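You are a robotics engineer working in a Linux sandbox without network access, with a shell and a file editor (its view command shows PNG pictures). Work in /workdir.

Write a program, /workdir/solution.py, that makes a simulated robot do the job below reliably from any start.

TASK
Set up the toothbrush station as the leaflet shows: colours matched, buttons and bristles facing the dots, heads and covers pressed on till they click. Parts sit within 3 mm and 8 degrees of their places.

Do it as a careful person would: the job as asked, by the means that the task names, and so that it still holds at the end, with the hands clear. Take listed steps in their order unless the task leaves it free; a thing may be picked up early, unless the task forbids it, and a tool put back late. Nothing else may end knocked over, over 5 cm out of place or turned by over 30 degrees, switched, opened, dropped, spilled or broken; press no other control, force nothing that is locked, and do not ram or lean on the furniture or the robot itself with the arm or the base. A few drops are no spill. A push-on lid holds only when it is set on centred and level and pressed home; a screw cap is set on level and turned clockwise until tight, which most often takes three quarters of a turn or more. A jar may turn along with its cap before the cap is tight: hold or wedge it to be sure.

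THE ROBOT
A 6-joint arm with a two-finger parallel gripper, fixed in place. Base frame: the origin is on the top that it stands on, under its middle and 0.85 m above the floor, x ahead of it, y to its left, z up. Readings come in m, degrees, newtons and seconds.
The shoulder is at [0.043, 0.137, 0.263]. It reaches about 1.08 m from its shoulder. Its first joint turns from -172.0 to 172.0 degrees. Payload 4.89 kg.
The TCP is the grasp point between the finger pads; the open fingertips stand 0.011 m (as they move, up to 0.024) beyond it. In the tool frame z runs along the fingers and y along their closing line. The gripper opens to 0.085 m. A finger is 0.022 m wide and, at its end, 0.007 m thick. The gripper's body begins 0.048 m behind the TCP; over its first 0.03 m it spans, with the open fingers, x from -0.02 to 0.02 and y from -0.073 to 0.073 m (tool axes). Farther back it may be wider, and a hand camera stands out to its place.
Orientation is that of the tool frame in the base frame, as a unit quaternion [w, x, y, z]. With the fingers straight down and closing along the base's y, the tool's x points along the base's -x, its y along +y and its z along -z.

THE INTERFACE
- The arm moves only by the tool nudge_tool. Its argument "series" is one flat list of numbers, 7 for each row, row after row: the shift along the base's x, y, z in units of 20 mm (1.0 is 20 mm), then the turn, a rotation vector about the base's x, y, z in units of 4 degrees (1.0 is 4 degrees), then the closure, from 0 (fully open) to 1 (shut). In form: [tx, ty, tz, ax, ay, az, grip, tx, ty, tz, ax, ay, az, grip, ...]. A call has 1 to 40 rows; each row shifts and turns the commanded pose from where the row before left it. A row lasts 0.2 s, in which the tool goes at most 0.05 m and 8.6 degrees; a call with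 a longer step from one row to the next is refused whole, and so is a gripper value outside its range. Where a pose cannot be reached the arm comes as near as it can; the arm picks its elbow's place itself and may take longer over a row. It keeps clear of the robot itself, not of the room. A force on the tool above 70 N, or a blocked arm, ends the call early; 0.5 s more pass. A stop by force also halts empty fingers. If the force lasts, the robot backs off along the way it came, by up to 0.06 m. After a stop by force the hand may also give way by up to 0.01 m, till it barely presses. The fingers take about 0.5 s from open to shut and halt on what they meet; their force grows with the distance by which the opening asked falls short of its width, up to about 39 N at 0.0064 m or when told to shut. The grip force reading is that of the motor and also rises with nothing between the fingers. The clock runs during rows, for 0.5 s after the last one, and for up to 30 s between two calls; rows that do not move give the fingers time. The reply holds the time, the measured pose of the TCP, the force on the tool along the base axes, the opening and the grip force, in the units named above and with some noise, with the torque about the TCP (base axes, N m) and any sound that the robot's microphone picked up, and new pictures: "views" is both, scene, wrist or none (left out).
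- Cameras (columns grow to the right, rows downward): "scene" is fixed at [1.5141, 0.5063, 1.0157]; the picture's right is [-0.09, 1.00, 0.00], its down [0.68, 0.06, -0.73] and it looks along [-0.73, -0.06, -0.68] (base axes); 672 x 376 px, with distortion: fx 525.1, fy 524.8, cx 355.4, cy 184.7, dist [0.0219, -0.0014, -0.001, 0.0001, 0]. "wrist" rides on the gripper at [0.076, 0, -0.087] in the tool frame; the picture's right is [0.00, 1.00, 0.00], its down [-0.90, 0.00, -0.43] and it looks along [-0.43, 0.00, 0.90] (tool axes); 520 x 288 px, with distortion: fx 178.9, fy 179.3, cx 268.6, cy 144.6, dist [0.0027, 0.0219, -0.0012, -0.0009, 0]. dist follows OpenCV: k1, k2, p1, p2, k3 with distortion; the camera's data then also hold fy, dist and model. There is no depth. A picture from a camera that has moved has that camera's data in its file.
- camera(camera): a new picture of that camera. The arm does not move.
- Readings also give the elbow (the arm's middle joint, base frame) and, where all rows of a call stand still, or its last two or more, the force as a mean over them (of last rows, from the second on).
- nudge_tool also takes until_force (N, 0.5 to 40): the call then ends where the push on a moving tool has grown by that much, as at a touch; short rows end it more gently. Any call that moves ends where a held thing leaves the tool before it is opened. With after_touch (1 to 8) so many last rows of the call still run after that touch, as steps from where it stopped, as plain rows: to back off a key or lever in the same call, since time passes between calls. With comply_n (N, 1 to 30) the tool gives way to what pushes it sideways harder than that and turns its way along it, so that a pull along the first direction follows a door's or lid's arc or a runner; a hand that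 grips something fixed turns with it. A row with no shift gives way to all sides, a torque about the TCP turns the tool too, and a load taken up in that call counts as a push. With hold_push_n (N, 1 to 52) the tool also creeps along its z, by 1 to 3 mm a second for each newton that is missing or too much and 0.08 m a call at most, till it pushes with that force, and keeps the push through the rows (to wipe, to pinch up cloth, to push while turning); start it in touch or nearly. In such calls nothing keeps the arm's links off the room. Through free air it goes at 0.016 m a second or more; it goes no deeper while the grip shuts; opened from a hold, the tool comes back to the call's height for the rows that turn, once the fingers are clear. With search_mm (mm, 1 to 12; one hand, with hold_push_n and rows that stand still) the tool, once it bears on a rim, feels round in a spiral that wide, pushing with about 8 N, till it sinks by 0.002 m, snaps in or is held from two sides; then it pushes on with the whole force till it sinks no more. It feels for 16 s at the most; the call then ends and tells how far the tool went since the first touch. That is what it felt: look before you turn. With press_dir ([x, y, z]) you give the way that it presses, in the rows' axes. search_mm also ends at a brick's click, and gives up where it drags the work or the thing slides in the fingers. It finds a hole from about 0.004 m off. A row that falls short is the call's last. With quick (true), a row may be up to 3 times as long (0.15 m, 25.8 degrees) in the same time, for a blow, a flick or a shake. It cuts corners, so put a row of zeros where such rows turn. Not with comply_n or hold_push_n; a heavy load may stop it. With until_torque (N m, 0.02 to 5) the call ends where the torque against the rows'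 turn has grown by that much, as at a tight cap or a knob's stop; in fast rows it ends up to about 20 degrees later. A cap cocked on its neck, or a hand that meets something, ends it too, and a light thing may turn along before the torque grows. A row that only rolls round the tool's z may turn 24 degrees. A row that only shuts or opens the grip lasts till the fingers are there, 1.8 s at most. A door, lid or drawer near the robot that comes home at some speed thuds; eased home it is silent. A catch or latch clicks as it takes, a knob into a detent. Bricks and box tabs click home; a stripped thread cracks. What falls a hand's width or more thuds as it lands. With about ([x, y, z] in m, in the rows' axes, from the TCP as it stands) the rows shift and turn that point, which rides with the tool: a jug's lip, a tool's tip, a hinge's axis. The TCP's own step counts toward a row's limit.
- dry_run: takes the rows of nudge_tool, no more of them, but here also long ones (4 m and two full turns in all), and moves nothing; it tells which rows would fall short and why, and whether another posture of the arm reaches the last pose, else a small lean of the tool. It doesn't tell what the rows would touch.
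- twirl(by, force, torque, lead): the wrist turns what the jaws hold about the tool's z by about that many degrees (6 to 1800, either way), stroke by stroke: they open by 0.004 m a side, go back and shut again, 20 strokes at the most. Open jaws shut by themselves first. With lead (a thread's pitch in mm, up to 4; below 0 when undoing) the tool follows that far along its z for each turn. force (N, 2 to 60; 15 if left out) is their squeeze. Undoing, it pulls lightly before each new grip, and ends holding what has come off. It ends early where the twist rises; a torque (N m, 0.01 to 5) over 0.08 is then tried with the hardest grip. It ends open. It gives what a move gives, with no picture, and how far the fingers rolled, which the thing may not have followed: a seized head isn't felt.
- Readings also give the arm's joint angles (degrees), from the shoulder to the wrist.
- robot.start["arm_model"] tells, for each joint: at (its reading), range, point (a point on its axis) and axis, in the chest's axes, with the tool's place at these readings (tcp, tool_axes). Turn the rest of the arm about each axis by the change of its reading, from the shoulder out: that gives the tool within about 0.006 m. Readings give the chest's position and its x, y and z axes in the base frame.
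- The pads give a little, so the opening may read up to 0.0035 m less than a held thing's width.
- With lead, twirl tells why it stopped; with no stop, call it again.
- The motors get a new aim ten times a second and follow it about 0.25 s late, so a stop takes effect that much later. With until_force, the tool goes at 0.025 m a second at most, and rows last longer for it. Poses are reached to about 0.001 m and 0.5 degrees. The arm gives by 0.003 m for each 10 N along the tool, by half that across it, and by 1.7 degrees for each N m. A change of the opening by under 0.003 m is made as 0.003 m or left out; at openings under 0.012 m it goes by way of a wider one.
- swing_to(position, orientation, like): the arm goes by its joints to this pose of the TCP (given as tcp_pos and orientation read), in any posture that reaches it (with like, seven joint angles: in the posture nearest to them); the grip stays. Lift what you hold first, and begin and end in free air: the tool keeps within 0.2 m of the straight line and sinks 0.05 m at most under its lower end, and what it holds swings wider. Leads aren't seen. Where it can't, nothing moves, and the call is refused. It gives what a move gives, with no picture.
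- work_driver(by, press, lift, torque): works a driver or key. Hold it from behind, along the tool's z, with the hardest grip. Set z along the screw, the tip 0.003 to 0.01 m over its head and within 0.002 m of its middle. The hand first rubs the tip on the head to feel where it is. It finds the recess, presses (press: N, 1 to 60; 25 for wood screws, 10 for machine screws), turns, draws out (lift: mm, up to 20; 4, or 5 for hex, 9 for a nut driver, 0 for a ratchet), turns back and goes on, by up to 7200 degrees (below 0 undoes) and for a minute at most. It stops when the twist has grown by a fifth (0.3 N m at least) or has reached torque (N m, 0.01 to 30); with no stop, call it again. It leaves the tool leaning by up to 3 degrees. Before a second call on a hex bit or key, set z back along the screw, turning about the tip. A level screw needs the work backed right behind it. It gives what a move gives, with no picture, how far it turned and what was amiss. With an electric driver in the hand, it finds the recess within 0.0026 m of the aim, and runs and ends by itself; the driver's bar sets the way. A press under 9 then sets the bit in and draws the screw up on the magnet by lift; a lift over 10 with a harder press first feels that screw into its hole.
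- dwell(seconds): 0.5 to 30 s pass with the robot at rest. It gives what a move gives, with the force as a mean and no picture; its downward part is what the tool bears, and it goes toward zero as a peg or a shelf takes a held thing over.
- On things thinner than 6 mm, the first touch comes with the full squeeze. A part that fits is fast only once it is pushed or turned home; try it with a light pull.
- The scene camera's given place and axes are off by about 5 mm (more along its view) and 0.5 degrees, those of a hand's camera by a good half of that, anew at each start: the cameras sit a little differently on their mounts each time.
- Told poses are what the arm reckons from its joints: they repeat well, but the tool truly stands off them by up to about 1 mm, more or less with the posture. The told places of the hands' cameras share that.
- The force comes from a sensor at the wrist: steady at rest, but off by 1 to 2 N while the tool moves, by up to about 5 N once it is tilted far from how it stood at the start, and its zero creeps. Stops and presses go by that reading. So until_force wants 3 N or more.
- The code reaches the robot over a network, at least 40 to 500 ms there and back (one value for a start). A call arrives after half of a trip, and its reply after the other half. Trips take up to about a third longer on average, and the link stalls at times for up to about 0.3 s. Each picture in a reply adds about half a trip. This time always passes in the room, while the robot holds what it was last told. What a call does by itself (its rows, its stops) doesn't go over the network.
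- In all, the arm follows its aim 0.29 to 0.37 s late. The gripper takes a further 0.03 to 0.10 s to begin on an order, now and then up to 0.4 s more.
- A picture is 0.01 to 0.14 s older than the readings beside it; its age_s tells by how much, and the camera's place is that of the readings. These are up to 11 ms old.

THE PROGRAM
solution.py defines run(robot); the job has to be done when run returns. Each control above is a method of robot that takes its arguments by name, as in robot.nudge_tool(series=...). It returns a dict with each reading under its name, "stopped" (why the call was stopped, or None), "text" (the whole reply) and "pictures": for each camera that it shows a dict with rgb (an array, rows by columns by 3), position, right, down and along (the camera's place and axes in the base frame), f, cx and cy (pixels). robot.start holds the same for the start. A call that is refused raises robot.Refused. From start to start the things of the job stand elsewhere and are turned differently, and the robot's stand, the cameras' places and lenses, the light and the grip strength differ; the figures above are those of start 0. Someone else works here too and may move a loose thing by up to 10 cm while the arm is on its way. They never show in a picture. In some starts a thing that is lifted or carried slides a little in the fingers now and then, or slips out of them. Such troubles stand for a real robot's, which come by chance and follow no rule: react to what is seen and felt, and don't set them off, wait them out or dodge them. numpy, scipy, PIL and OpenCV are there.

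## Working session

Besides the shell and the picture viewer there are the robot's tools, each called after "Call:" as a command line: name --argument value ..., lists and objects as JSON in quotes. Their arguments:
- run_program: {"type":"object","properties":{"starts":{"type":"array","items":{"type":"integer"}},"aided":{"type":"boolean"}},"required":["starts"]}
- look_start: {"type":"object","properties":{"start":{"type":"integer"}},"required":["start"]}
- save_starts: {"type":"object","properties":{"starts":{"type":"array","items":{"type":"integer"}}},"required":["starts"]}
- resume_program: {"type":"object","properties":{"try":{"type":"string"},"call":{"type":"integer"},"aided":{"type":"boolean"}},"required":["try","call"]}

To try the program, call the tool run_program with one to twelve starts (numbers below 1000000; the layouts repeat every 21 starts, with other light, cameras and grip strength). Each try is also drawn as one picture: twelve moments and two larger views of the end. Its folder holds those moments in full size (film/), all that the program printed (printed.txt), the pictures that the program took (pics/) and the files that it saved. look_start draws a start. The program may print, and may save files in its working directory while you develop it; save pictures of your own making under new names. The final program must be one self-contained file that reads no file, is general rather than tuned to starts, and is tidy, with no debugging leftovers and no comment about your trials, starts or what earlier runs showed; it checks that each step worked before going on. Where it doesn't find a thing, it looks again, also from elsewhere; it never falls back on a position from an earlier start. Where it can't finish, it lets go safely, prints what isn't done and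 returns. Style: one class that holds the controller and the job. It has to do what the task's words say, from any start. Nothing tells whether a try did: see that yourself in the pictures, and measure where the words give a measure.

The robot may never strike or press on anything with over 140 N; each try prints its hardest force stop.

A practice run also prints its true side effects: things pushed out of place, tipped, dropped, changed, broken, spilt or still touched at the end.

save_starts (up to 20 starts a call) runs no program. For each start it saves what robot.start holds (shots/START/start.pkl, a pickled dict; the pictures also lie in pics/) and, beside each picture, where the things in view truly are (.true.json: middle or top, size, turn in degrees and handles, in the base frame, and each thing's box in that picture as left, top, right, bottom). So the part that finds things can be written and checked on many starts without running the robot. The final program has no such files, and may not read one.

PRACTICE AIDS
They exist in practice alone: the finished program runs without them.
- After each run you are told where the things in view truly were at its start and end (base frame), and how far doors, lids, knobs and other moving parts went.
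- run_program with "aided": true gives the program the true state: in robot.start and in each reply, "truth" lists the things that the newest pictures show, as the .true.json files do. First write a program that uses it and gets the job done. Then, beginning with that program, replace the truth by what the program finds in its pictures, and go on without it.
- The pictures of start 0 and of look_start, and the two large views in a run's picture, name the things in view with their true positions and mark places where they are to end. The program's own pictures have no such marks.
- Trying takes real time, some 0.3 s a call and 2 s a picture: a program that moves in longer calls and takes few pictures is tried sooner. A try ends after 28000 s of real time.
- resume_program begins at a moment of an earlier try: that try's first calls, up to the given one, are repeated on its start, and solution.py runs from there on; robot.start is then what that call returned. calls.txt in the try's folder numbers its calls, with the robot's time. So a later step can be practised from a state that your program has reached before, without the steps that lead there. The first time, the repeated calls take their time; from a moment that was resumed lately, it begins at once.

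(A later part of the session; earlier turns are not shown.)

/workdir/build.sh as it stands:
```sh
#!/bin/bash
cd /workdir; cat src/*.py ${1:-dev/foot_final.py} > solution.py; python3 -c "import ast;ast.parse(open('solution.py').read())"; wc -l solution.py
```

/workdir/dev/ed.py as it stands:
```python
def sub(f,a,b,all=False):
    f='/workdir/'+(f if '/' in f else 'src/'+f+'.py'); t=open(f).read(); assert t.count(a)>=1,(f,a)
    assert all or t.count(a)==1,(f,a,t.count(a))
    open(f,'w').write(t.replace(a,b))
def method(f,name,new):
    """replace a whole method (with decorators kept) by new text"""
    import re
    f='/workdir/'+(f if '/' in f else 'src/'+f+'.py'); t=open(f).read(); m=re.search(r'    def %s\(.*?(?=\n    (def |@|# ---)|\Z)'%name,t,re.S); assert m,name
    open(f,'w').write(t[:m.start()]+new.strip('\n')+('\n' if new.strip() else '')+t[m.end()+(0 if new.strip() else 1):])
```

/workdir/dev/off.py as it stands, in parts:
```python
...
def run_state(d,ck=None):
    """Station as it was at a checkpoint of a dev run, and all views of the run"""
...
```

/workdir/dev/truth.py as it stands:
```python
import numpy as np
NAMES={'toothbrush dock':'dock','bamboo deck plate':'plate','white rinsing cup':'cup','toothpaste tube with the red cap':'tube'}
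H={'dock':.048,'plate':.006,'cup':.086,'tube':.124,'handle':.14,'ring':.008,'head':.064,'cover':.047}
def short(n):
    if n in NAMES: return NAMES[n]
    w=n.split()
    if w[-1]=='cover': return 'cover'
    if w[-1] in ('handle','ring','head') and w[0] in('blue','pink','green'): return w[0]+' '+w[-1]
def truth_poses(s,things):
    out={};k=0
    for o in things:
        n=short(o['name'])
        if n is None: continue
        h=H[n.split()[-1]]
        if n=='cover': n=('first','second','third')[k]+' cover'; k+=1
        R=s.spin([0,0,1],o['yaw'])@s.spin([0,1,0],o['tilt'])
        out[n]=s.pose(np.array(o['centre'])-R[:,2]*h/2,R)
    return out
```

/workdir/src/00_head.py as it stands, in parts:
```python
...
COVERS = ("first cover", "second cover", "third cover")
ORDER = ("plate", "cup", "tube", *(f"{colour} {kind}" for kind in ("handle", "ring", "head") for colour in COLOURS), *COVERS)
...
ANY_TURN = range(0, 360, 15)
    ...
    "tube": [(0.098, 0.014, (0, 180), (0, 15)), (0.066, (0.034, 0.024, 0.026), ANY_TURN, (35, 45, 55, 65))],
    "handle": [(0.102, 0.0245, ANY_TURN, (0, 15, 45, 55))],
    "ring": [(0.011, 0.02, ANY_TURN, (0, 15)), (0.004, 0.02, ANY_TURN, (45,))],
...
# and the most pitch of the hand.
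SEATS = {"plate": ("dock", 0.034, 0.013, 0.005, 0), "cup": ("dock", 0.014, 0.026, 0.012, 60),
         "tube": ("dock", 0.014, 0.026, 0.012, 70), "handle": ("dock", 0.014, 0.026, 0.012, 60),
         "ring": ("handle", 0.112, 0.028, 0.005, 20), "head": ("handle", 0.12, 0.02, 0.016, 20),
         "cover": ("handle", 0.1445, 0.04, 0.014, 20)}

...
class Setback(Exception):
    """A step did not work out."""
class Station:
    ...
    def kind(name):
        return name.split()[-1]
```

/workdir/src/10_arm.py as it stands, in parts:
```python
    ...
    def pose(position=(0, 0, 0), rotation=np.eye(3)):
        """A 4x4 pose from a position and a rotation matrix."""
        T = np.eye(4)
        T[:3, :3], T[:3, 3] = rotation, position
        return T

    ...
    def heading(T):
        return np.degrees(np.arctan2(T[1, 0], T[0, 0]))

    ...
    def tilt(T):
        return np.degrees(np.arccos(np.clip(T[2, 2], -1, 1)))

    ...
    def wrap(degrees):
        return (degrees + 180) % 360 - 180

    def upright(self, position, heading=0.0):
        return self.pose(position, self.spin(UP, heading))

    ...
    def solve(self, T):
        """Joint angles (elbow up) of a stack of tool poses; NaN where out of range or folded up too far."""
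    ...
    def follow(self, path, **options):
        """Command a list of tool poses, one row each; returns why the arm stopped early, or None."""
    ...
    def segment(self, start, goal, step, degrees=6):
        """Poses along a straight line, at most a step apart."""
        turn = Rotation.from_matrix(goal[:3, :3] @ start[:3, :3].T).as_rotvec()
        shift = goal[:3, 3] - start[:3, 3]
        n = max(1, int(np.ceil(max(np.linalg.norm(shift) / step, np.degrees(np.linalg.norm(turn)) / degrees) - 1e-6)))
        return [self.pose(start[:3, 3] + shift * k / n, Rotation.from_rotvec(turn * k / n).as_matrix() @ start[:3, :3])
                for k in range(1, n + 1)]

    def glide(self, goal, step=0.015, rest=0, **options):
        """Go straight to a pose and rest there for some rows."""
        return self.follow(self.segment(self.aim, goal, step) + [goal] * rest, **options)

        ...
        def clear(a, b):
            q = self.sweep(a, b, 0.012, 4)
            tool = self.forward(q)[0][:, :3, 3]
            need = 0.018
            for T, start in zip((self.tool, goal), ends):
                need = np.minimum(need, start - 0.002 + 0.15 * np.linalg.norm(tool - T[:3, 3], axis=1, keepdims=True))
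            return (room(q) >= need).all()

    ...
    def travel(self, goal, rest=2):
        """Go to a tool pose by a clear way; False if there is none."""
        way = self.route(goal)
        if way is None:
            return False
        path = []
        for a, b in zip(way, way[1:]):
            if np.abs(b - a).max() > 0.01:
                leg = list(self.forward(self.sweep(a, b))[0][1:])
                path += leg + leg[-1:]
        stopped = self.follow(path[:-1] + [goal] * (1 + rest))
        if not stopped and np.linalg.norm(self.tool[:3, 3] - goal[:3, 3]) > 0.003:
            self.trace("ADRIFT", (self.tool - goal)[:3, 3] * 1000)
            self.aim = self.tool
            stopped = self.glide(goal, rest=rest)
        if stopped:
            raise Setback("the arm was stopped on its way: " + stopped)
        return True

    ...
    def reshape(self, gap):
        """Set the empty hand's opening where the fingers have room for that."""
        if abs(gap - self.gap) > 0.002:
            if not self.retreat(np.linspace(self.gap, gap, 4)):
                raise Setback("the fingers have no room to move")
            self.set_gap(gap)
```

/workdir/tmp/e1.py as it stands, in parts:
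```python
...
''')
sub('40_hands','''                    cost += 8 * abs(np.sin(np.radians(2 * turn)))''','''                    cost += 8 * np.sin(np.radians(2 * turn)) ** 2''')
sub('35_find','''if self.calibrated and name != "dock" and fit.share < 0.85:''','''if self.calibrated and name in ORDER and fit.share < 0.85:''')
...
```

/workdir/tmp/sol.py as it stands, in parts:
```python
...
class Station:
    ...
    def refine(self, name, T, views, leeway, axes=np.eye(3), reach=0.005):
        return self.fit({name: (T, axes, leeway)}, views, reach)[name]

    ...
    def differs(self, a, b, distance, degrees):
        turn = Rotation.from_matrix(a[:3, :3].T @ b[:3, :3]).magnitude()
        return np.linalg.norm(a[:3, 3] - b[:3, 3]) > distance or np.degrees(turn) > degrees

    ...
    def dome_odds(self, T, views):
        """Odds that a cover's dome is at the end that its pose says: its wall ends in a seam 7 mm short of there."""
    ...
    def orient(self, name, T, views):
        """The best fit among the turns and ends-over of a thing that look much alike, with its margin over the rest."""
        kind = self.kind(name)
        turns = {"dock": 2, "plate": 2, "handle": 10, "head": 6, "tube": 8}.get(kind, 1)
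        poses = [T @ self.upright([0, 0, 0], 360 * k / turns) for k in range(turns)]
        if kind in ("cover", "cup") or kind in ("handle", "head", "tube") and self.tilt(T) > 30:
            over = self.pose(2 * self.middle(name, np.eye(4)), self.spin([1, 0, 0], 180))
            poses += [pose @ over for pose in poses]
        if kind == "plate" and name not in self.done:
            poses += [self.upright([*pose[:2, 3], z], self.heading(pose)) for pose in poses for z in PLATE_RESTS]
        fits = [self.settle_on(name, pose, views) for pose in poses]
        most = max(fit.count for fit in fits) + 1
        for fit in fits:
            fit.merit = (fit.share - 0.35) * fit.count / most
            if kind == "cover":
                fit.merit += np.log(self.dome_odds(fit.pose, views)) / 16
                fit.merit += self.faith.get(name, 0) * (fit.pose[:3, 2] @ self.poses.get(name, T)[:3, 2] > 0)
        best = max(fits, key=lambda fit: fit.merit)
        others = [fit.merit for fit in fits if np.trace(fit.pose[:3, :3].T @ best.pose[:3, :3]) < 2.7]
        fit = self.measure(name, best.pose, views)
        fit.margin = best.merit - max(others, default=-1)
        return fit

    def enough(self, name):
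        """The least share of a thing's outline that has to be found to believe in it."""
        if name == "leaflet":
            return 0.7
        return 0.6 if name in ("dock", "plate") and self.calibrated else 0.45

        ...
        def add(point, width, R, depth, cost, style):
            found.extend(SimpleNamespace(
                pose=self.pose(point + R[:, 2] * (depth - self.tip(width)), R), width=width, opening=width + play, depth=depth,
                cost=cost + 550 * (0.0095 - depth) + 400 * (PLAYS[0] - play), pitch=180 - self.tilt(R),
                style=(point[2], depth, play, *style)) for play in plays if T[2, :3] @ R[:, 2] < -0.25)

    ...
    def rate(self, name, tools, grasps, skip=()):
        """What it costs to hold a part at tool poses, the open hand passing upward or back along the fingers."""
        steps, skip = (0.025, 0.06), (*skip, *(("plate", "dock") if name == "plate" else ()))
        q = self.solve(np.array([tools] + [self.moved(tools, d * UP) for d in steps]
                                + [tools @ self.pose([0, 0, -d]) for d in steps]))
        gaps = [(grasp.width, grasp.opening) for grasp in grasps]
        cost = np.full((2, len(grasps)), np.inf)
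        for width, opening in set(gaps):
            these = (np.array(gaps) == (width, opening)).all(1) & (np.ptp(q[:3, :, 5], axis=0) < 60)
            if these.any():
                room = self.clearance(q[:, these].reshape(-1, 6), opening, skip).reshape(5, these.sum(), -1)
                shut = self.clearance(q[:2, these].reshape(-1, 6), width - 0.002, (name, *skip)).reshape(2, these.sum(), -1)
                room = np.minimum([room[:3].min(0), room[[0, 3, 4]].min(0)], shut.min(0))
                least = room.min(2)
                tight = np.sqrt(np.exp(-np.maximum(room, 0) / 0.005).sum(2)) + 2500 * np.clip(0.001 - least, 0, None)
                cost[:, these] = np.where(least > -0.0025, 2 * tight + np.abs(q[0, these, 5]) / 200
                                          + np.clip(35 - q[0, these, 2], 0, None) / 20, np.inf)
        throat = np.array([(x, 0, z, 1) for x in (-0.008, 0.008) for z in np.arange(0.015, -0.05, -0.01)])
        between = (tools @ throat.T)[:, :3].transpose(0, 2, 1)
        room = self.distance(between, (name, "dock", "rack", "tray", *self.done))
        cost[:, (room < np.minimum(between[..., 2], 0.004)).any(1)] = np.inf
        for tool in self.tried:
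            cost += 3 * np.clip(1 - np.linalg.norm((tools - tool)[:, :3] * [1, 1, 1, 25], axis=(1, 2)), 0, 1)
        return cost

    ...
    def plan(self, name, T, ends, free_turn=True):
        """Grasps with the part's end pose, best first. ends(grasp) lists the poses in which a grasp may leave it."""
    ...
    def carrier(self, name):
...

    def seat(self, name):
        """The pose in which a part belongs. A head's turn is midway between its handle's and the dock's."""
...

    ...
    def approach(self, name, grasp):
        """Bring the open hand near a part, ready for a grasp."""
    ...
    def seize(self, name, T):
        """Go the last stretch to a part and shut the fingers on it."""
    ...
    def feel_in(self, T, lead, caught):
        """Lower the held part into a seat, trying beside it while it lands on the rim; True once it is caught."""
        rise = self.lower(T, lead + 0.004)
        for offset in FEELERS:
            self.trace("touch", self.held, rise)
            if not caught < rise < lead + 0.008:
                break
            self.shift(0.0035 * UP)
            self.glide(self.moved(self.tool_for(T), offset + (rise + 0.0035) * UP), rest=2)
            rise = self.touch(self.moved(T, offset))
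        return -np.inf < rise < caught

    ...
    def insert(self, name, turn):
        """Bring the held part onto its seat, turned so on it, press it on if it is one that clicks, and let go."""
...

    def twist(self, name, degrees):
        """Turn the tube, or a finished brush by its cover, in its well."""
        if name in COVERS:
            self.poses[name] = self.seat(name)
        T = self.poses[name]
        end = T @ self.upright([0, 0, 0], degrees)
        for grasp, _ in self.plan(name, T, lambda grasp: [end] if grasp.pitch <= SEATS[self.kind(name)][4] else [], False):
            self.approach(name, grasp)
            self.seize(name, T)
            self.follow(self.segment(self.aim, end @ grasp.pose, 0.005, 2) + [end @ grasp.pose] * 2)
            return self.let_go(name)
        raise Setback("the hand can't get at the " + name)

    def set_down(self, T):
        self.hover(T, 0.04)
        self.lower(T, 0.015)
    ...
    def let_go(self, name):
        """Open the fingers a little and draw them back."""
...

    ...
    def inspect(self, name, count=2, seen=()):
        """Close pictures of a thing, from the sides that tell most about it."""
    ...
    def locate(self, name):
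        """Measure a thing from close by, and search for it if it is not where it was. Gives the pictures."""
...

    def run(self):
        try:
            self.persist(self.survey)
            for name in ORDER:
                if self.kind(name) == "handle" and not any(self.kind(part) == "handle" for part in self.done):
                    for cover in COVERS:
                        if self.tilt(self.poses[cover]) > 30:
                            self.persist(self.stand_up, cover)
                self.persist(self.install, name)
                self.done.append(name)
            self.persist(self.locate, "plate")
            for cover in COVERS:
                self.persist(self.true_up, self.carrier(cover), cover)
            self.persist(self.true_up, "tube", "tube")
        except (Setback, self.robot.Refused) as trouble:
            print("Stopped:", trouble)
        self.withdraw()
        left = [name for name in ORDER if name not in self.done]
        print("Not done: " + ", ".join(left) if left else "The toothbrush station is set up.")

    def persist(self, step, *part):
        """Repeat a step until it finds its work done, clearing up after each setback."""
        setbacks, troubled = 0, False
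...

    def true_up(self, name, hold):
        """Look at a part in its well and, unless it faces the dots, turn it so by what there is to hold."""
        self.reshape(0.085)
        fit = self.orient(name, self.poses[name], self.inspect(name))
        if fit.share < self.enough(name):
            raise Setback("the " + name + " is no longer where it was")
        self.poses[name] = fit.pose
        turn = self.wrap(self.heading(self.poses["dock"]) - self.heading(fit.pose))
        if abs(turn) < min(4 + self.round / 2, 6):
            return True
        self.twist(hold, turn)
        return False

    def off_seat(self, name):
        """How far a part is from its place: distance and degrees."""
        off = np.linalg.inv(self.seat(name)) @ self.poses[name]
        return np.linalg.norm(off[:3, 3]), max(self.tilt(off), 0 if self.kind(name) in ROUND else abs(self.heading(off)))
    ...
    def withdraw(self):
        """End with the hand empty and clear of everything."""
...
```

```bash
cd /workdir && cp -r src tmp/src_ctx7 && python - <<'E'
import sys; sys.path.insert(0,'dev')
from ed import *
sub('00_head','"handle": [(0.102, 0.0245, ANY_TURN, (0, 15, 45, 55))],','"handle": [(0.097, 0.025, ANY_TURN, (0, 15, 45, 55))],')
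sub('00_head','''SEATS = {"plate": ("dock", 0.034, 0.013, 0.005, 0), "cup": ("dock", 0.014, 0.026, 0.012, 60),
         "tube": ("dock", 0.014, 0.026, 0.012, 70), "handle": ("dock", 0.014, 0.026, 0.012, 60),''','''SEATS = {"plate": ("dock", 0.034, 0.013, 0.005, 0), "cup": ("dock", 0.014, 0.026, 0.016, 60),
         "tube": ("dock", 0.014, 0.026, 0.016, 70), "handle": ("dock", 0.014, 0.026, 0.016, 60),''')
sub('00_head','"cover": ("handle", 0.1445, 0.04, 0.014, 20)}','"cover": ("handle", 0.1445, 0.04, 0.022, 20)}')
sub('00_head','''        return name.split()[-1]
''','''        return name.split()[-1]''')
sub('40_hands','if not caught < rise < lead + 0.008:','if rise < caught:')
sub('40_hands','''                cost[:, these] = np.where(least > -0.0025, 2 * tight + np.abs(q[0, these, 5]) / 200
                                          + np.clip(35 - q[0, these, 2], 0, None) / 20, np.inf)''','''                elbow, roll = q[0, these, 2], np.abs(q[0, these, 5])
                strain = np.maximum(35 - elbow, 0) / 20 + roll / 200 + np.maximum(roll - 160, 0) / 6
                cost[:, these] = np.where(least > -0.0025, 2 * tight + strain, np.inf)''')
method('40_hands','twist','''
    def twist(self, name, degrees):
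        """Turn the tube, or a finished brush by its cover, in its well."""
        if name in COVERS:
            self.poses[name] = self.seat(name)
        T = self.poses[name]
        end = T @ self.upright([0, 0, 0], degrees)
        for grasp, _ in self.plan(name, T, lambda grasp: [end] if grasp.pitch <= SEATS[self.kind(name)][4] else [], False):
            if np.ptp(self.solve(np.array([T, end]) @ grasp.pose)[:, 5]) < 60:
                self.approach(name, grasp)
                self.seize(name, T)
                self.follow(self.segment(self.aim, end @ grasp.pose, 0.005, 2) + [end @ grasp.pose] * 2)
                return self.let_go(name)
        raise Setback("the hand can't get at the " + name)
''')
method('60_job','true_up','''
    def true_up(self, name, hold):
        """Look at a part in its well and, unless it faces the dots, turn it so by what there is to hold."""
        self.reshape(0.085)
        fit = self.refine(name, self.poses[name], self.inspect(name), (0.003, 0.003, 0.0001, 0.5, 0.5, 8))
        if fit.share < self.enough(name):
            self.locate("plate")
            raise Setback("the " + name + " is no longer where it was")
        self.poses[name] = fit.pose
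        turn = self.wrap(self.heading(self.poses["dock"]) - self.heading(fit.pose))
        if abs(turn) < min(4 + self.round / 2, 6):
            return True
        self.twist(hold, turn)
        self.poses[name] = fit.pose @ self.upright([0, 0, 0], turn)
        return False
''')
method('60_job','run','''
    def run(self):
        left = [*ORDER, "last check"]
        try:
            self.persist(self.survey)
            for name in ORDER:
                if self.kind(name) == "handle" and not any(self.kind(part) == "handle" for part in self.done):
                    for cover in COVERS:
                        if self.tilt(self.poses[cover]) > 30:
                            self.persist(self.stand_up, cover)
                self.persist(self.install, name)
                self.done.append(left.pop(0))
            self.persist(self.locate, "plate")
            for cover in COVERS:
                self.persist(self.true_up, self.carrier(cover), cover)
            self.persist(self.true_up, "tube", "tube")
            left.clear()
        except (Setback, self.robot.Refused) as trouble:
            print("Stopped:", trouble)
        self.withdraw()
        print("Not done: " + ", ".join(left) if left else "The toothbrush station is set up.")
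''')
sub('10_arm','''            stopped = self.glide(goal, rest=rest)
''','''            pushed = np.linalg.norm(self.reading["ft_force"]) > 12
            stopped = "the hand met something" if pushed else self.glide(goal, rest=rest, until_force=8)
''')
sub('35_find','''        most = max(fit.count for fit in fits) + 1
''','''        most = max(fit.count for fit in fits) + 1
        believed, faith = self.poses.get(name, T), self.faith.get(name, 0)
''')
sub('35_find','''                fit.merit += np.log(self.dome_odds(fit.pose, views)) / 16
                fit.merit += self.faith.get(name, 0) * (fit.pose[:3, 2] @ self.poses.get(name, T)[:3, 2] > 0)
''','''                fit.merit += np.log(self.dome_odds(fit.pose, views)) / 16 + faith * (fit.pose[:3, 2] @ believed[:3, 2] > 0)
            elif not self.differs(fit.pose, believed, 0.01, 15):
                fit.merit += np.clip(faith, 0, 0.04)
''')
E
tail -c 200 src/00_head.py | cat -A | tail -4; head -3 src/10_arm.py | cat -A
cat > tmp/t62.py <<'E'
import sys,re; sys.path.insert(0,'/workdir/dev')
from off import *
res={}
for d in sorted(glob.glob('runs/02[14]_*')):
    L=open(d+'/dev.log').read().splitlines(); k=[i for i,l in enumerate(L) if '== ck true_up' in l]
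    if not k: continue
    ck=int(L[k[0]][1:].split()[0]); s,V=run_state(d,ck); out=[]; seen=set()
    for l in L[k[0]:]:
        m=re.match(r'\[(\d+) \d+s\] locate (.*?) (\d) share',l)
        if m and s.kind(m.group(2)) in('handle','tube') and m.group(2) not in seen:
            name=m.group(2); seen.add(name); vs=[v for v in V if v.n<=int(m.group(1))][-int(m.group(3)):]; G=truth_poses(s,vs[-1].truth).get(name)
            if G is None: continue
            es=[]
            for off in (0,8,-8,15,-15):
                T=s.upright(s.poses[name][:3,3],s.heading(G)+off)
                f=s.refine(name,T,vs,(0.003,0.003,0.0001,0.5,0.5,8)); es.append(s.wrap(s.heading(f.pose)-s.heading(G))); res.setdefault((s.kind(name),off),[]).append(es[-1])
                if off==0: sh=f.share; dz=(f.pose-G)[:3,3]*1000
            out.append(f"{name[0]} {sh:.2f} z{dz[2]:.1f} "+'/'.join(f'{e:.0f}' for e in es))
    print(d[-11:],' | '.join(out),flush=True)
for k,v in res.items(): print(k,np.round([np.mean(v),np.std(v),np.abs(v).max()],1))
E
OMP_NUM_THREADS=1 python tmp/t62.py
```

```text
$
    @staticmethod$
    def kind(name):$
        return name.split()[-1]$
    # ------------------------------------------------------------------ geometry$
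$
    @staticmethod$
021_start22 b 0.76 z-0.4 1/2/0/2/0 | p 0.77 z0.1 1/1/0/1/-0 | g 0.89 z-0.4 2/2/2/2/1
021_start26 b 0.77 z-0.5 0/0/-0/1/-1 | p 0.79 z-0.5 -1/-1/-1/-0/-2 | g 0.83 z-0.8 -2/-2/-3/-1/-3
021_start32 b 0.85 z-0.3 0/0/-0/0/-0 | p 0.69 z0.1 1/1/1/2/1 | g 0.92 z-0.1 -1/-0/-1/-0/-1
021_start36 b 0.74 z-0.1 0/1/-0/1/-1 | p 0.77 z0.2 1/2/0/2/-0 | g 0.68 z-0.5 2/3/2/3/1
021_start37 b 0.84 z-0.4 2/3/2/3/1 | p 0.83 z-0.2 1/1/1/1/0 | g 0.74 z-0.5 -1/-0/-1/0/-2
021_start38 b 0.77 z-0.7 -0/-0/-1/0/-1 | p 0.82 z-0.5 0/0/0/1/-0 | g 0.83 z-1.0 0/1/0/1/-0
021_start39 b 0.75 z-0.4 0/1/0/1/-0 | p 0.74 z-0.1 0/1/-0/1/-0 | g 0.74 z-1.0 -2/-1/-2/-1/-2
021_start40 b 0.85 z-0.2 -1/-0/-1/0/-2 | p 0.72 z-0.4 0/1/-0/1/-1 | g 0.73 z-0.2 -1/-1/-2/-1/-2
021_start46 b 0.84 z-0.4 -2/-1/-2/-1/-2 | p 0.71 z-0.1 1/2/1/2/1 | g 0.85 z-0.2 -1/-1/-2/-0/-2
021_start49 b 0.74 z-0.1 3/4/3/4/2 | p 0.85 z0.1 0/0/0/1/-0 | g 0.84 z-0.1 -1/-0/-1/-0/-2
024_start43 b 0.87 z-0.0 3/3/2/3/1 | p 0.74 z0.3 0/0/-0/0/-0 | g 0.75 z-0.6 -0/0/-1/0/-1 | t 0.72 z-0.2 -1/-0/-1/-0/-1
024_start45 b 0.77 z-0.3 -0/0/-0/1/-0 | p 0.82 z-0.6 0/1/-0/1/-0 | g 0.85 z0.2 -1/-0/-1/0/-1 | t 0.73 z-0.6 1/1/1/1/1
024_start51 b 0.78 z-0.3 -1/-1/-1/-0/-1 | p 0.82 z-0.1 -1/-0/-1/-0/-1 | g 0.85 z-0.2 -1/-1/-1/-1/-1 | t 0.78 z-0.1 -1/-1/-1/-0/-1
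024_start53 b 0.76 z-0.1 0/1/-0/1/-0 | p 0.68 z0.3 0/1/-0/1/-0 | g 0.86 z0.0 -1/-0/-1/-0/-1 | t 0.81 z0.2 0/0/0/0/0
024_start54 b 0.82 z-0.3 -1/-1/-2/-1/-2 | p 0.72 z-0.4 -3/-2/-3/-2/-3 | g 0.82 z-0.6 -1/-1/-1/-0/-2 | t 0.74 z-0.4 0/0/0/0/0
024_start56 b 0.77 z-0.0 -0/0/-1/1/-1 | p 0.80 z-0.5 -2/-2/-2/-1/-2 | g 0.79 z-0.7 -1/-0/-1/0/-2 | t 0.70 z0.1 -1/-0/-1/-0/-1
024_start57 b 0.82 z0.1 -1/-0/-2/0/-1 | p 0.74 z0.2 2/3/1/3/1 | g 0.73 z-0.0 1/2/0/2/-0 | t 0.66 z-1.0 -0/-0/-1/-0/-1
024_start60 b 0.79 z-0.5 3/8/2/9/1
024_start62 b 0.88 z-0.4 -0/-0/-1/0/-1 | p 0.71 z0.1 -1/-1/-1/-1/-2 | g 0.74 z-0.7 -1/-1/-1/-0/-2 | t 0.72 z0.0 -0/-0/-0/-0/-0
024_start67 b 0.83 z-0.6 -1/-0/-1/-0/-1 | p 0.71 z-0.2 1/1/0/1/-0 | g 0.88 z-0.3 -2/-1/-2/-1/-2 | t 0.76 z-0.7 -1/-1/-1/-1/-1
024_start70 b 0.79 z0.1 1/1/1/2/0 | p 0.83 z0.0 1/1/1/2/0 | g 0.80 z-0.2 1/1/1/1/0 | t 0.66 z-0.2 -0/-0/-0/-0/-0
('handle', 0) [0.  1.2 3.2]
('handle', 8) [0.5 1.5 7.6]
('handle', -8) [-0.4  1.2  3.1]
('handle', 15) [0.8 1.6 8.8]
('handle', -15) [-0.7  1.1  3.5]
('tube', 0) [-0.2  0.4  0.8]
('tube', 8) [-0.1  0.5  0.9]
('tube', -8) [-0.3  0.5  0.8]
('tube', 15) [-0.   0.5  1. ]
('tube', -15) [-0.3  0.5  0.8]
```

```bash
cd /workdir && echo "" >> src/00_head.py && python - <<'E'
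import sys; sys.path.insert(0,'dev')
from ed import *
sub('60_job','''            self.locate("plate")
            raise Setback("the " + name + " is no longer where it was")''','''            raise Setback("the " + name + " is no longer where it was")''')
E
cat dev/ps.sh; grep -n "def \|class " dev/plansim.py
```

```text
#!/bin/bash
cd /workdir; (OMP_NUM_THREADS=1 python dev/plansim.py "range(0,21,2)" $1 $2 > tmp/ps0.txt 2>&1 & OMP_NUM_THREADS=1 python dev/plansim.py "range(1,21,2)" $1 $2 > tmp/ps1.txt 2>&1; wait); cat tmp/ps0.txt tmp/ps1.txt | sed 's/ [a-zL]*:[0-9]*\/[-0-9]*//g' | cut -c1-200
6:class Rob:
7:    class Refused(Exception): pass
8:    def __init__(s,st): s.start=st
9:class Sim(sol.Station):
10:    def __init__(s,n,pdrop,seed):
18:    def survey(s):
27:    def follow(s,path,**o):
31:    def joints(s): return s.q
32:    def set_gap(s,g): s.gap=g
33:    def grip(s,name): s.gap=s.grasp.width
34:    def snap(s): return NS(told=s.tool@s.eye)
35:    def gone(s,*a): return False
36:    def examine(s,*a): return True
37:    def recheck(s,name):
40:    def locate(s,name):
44:    def holding(s): return True
45:    def detour(s,*a):
47:    def check_load(s):
58:    def take(s,name,g,views):
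60:    def feel_in(s,T,lead,caught): s.follow([s.tool_for(T)]); return True
61:    def lower(s,T,h): s.follow([s.tool_for(T)])
62:    def press(s,n): s.clicked.add(n); return True
63:    def search(s): s.retreat([s.gap],.22); s.overview()
64:    def orient(s,n,T,v): return NS(share=1,pose=s.seat(n)@s.upright([0,0,0],8*(s.round==0)))
65:    def shift(s,by,*a,**o): super().shift(by,*a); return 'until_force' in o
66:    def trace(s,what,*a):
```

```bash
cd /workdir && sed -i 's/^    def orient(s,n,T,v): .*/    def refine(s,n,T,*a): return NS(share=1,pose=s.seat(n)@s.upright([0,0,0],8*(s.round==0)))/' dev/plansim.py && dev/ps.sh 0 0
```

```text
0 OK 21s ov4 !views2 tube detour5/0s
2 OK 32s ov4
4 OK 29s ov4 !views2 tube detour3/0s detour3/1s
6 OK 35s ov4
8 OK 27s ov4 detour5/0s detour4/0s detour3/0s detour4/2s detour3/0s detour3/0s
10 OK 32s ov4
12 OK 32s ov4 detour4/1s detour4/0s
14 OK 33s ov4 detour4/0s detour4/1s detour6/0s detour4/0s
16 OK 19s ov4 !views2 tube
18 OK 27s ov4
20 OK 20s ov4 detour3/0s detour3/0s detour3/0s detour3/0s detour4/0s detour3/0s detour4/0s detour3/0s detour4/0s detour3/0s
1 OK 20s ov4 detour4/0s detour3/0s
3 OK 50s ov4 detour5/0s detour4/0s detour4/0s
5 OK 34s ov4 !views2 tube detour3/0s detour4/0s detour4/0s detour4/0s
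7 OK 27s ov4 detour3/0s detour3/0s detour3/0s detour3/0s
9 OK 20s ov4 !views2 tube detour3/0s
11 OK 48s ov4 !views2 tube detour4/0s
13 OK 38s ov4
15 OK 30s ov4
17 OK 36s ov4 detour5/0s detour3/0s
19 OK 20s ov4 detour4/0s detour3/0s
```

```bash
cd /workdir && ls tmp/resume.txt 2>/dev/null; ./build.sh dev/foot_dev.py && python -c "import ast;ast.parse(open('solution.py').read())"
```

```text
1832 solution.py
```

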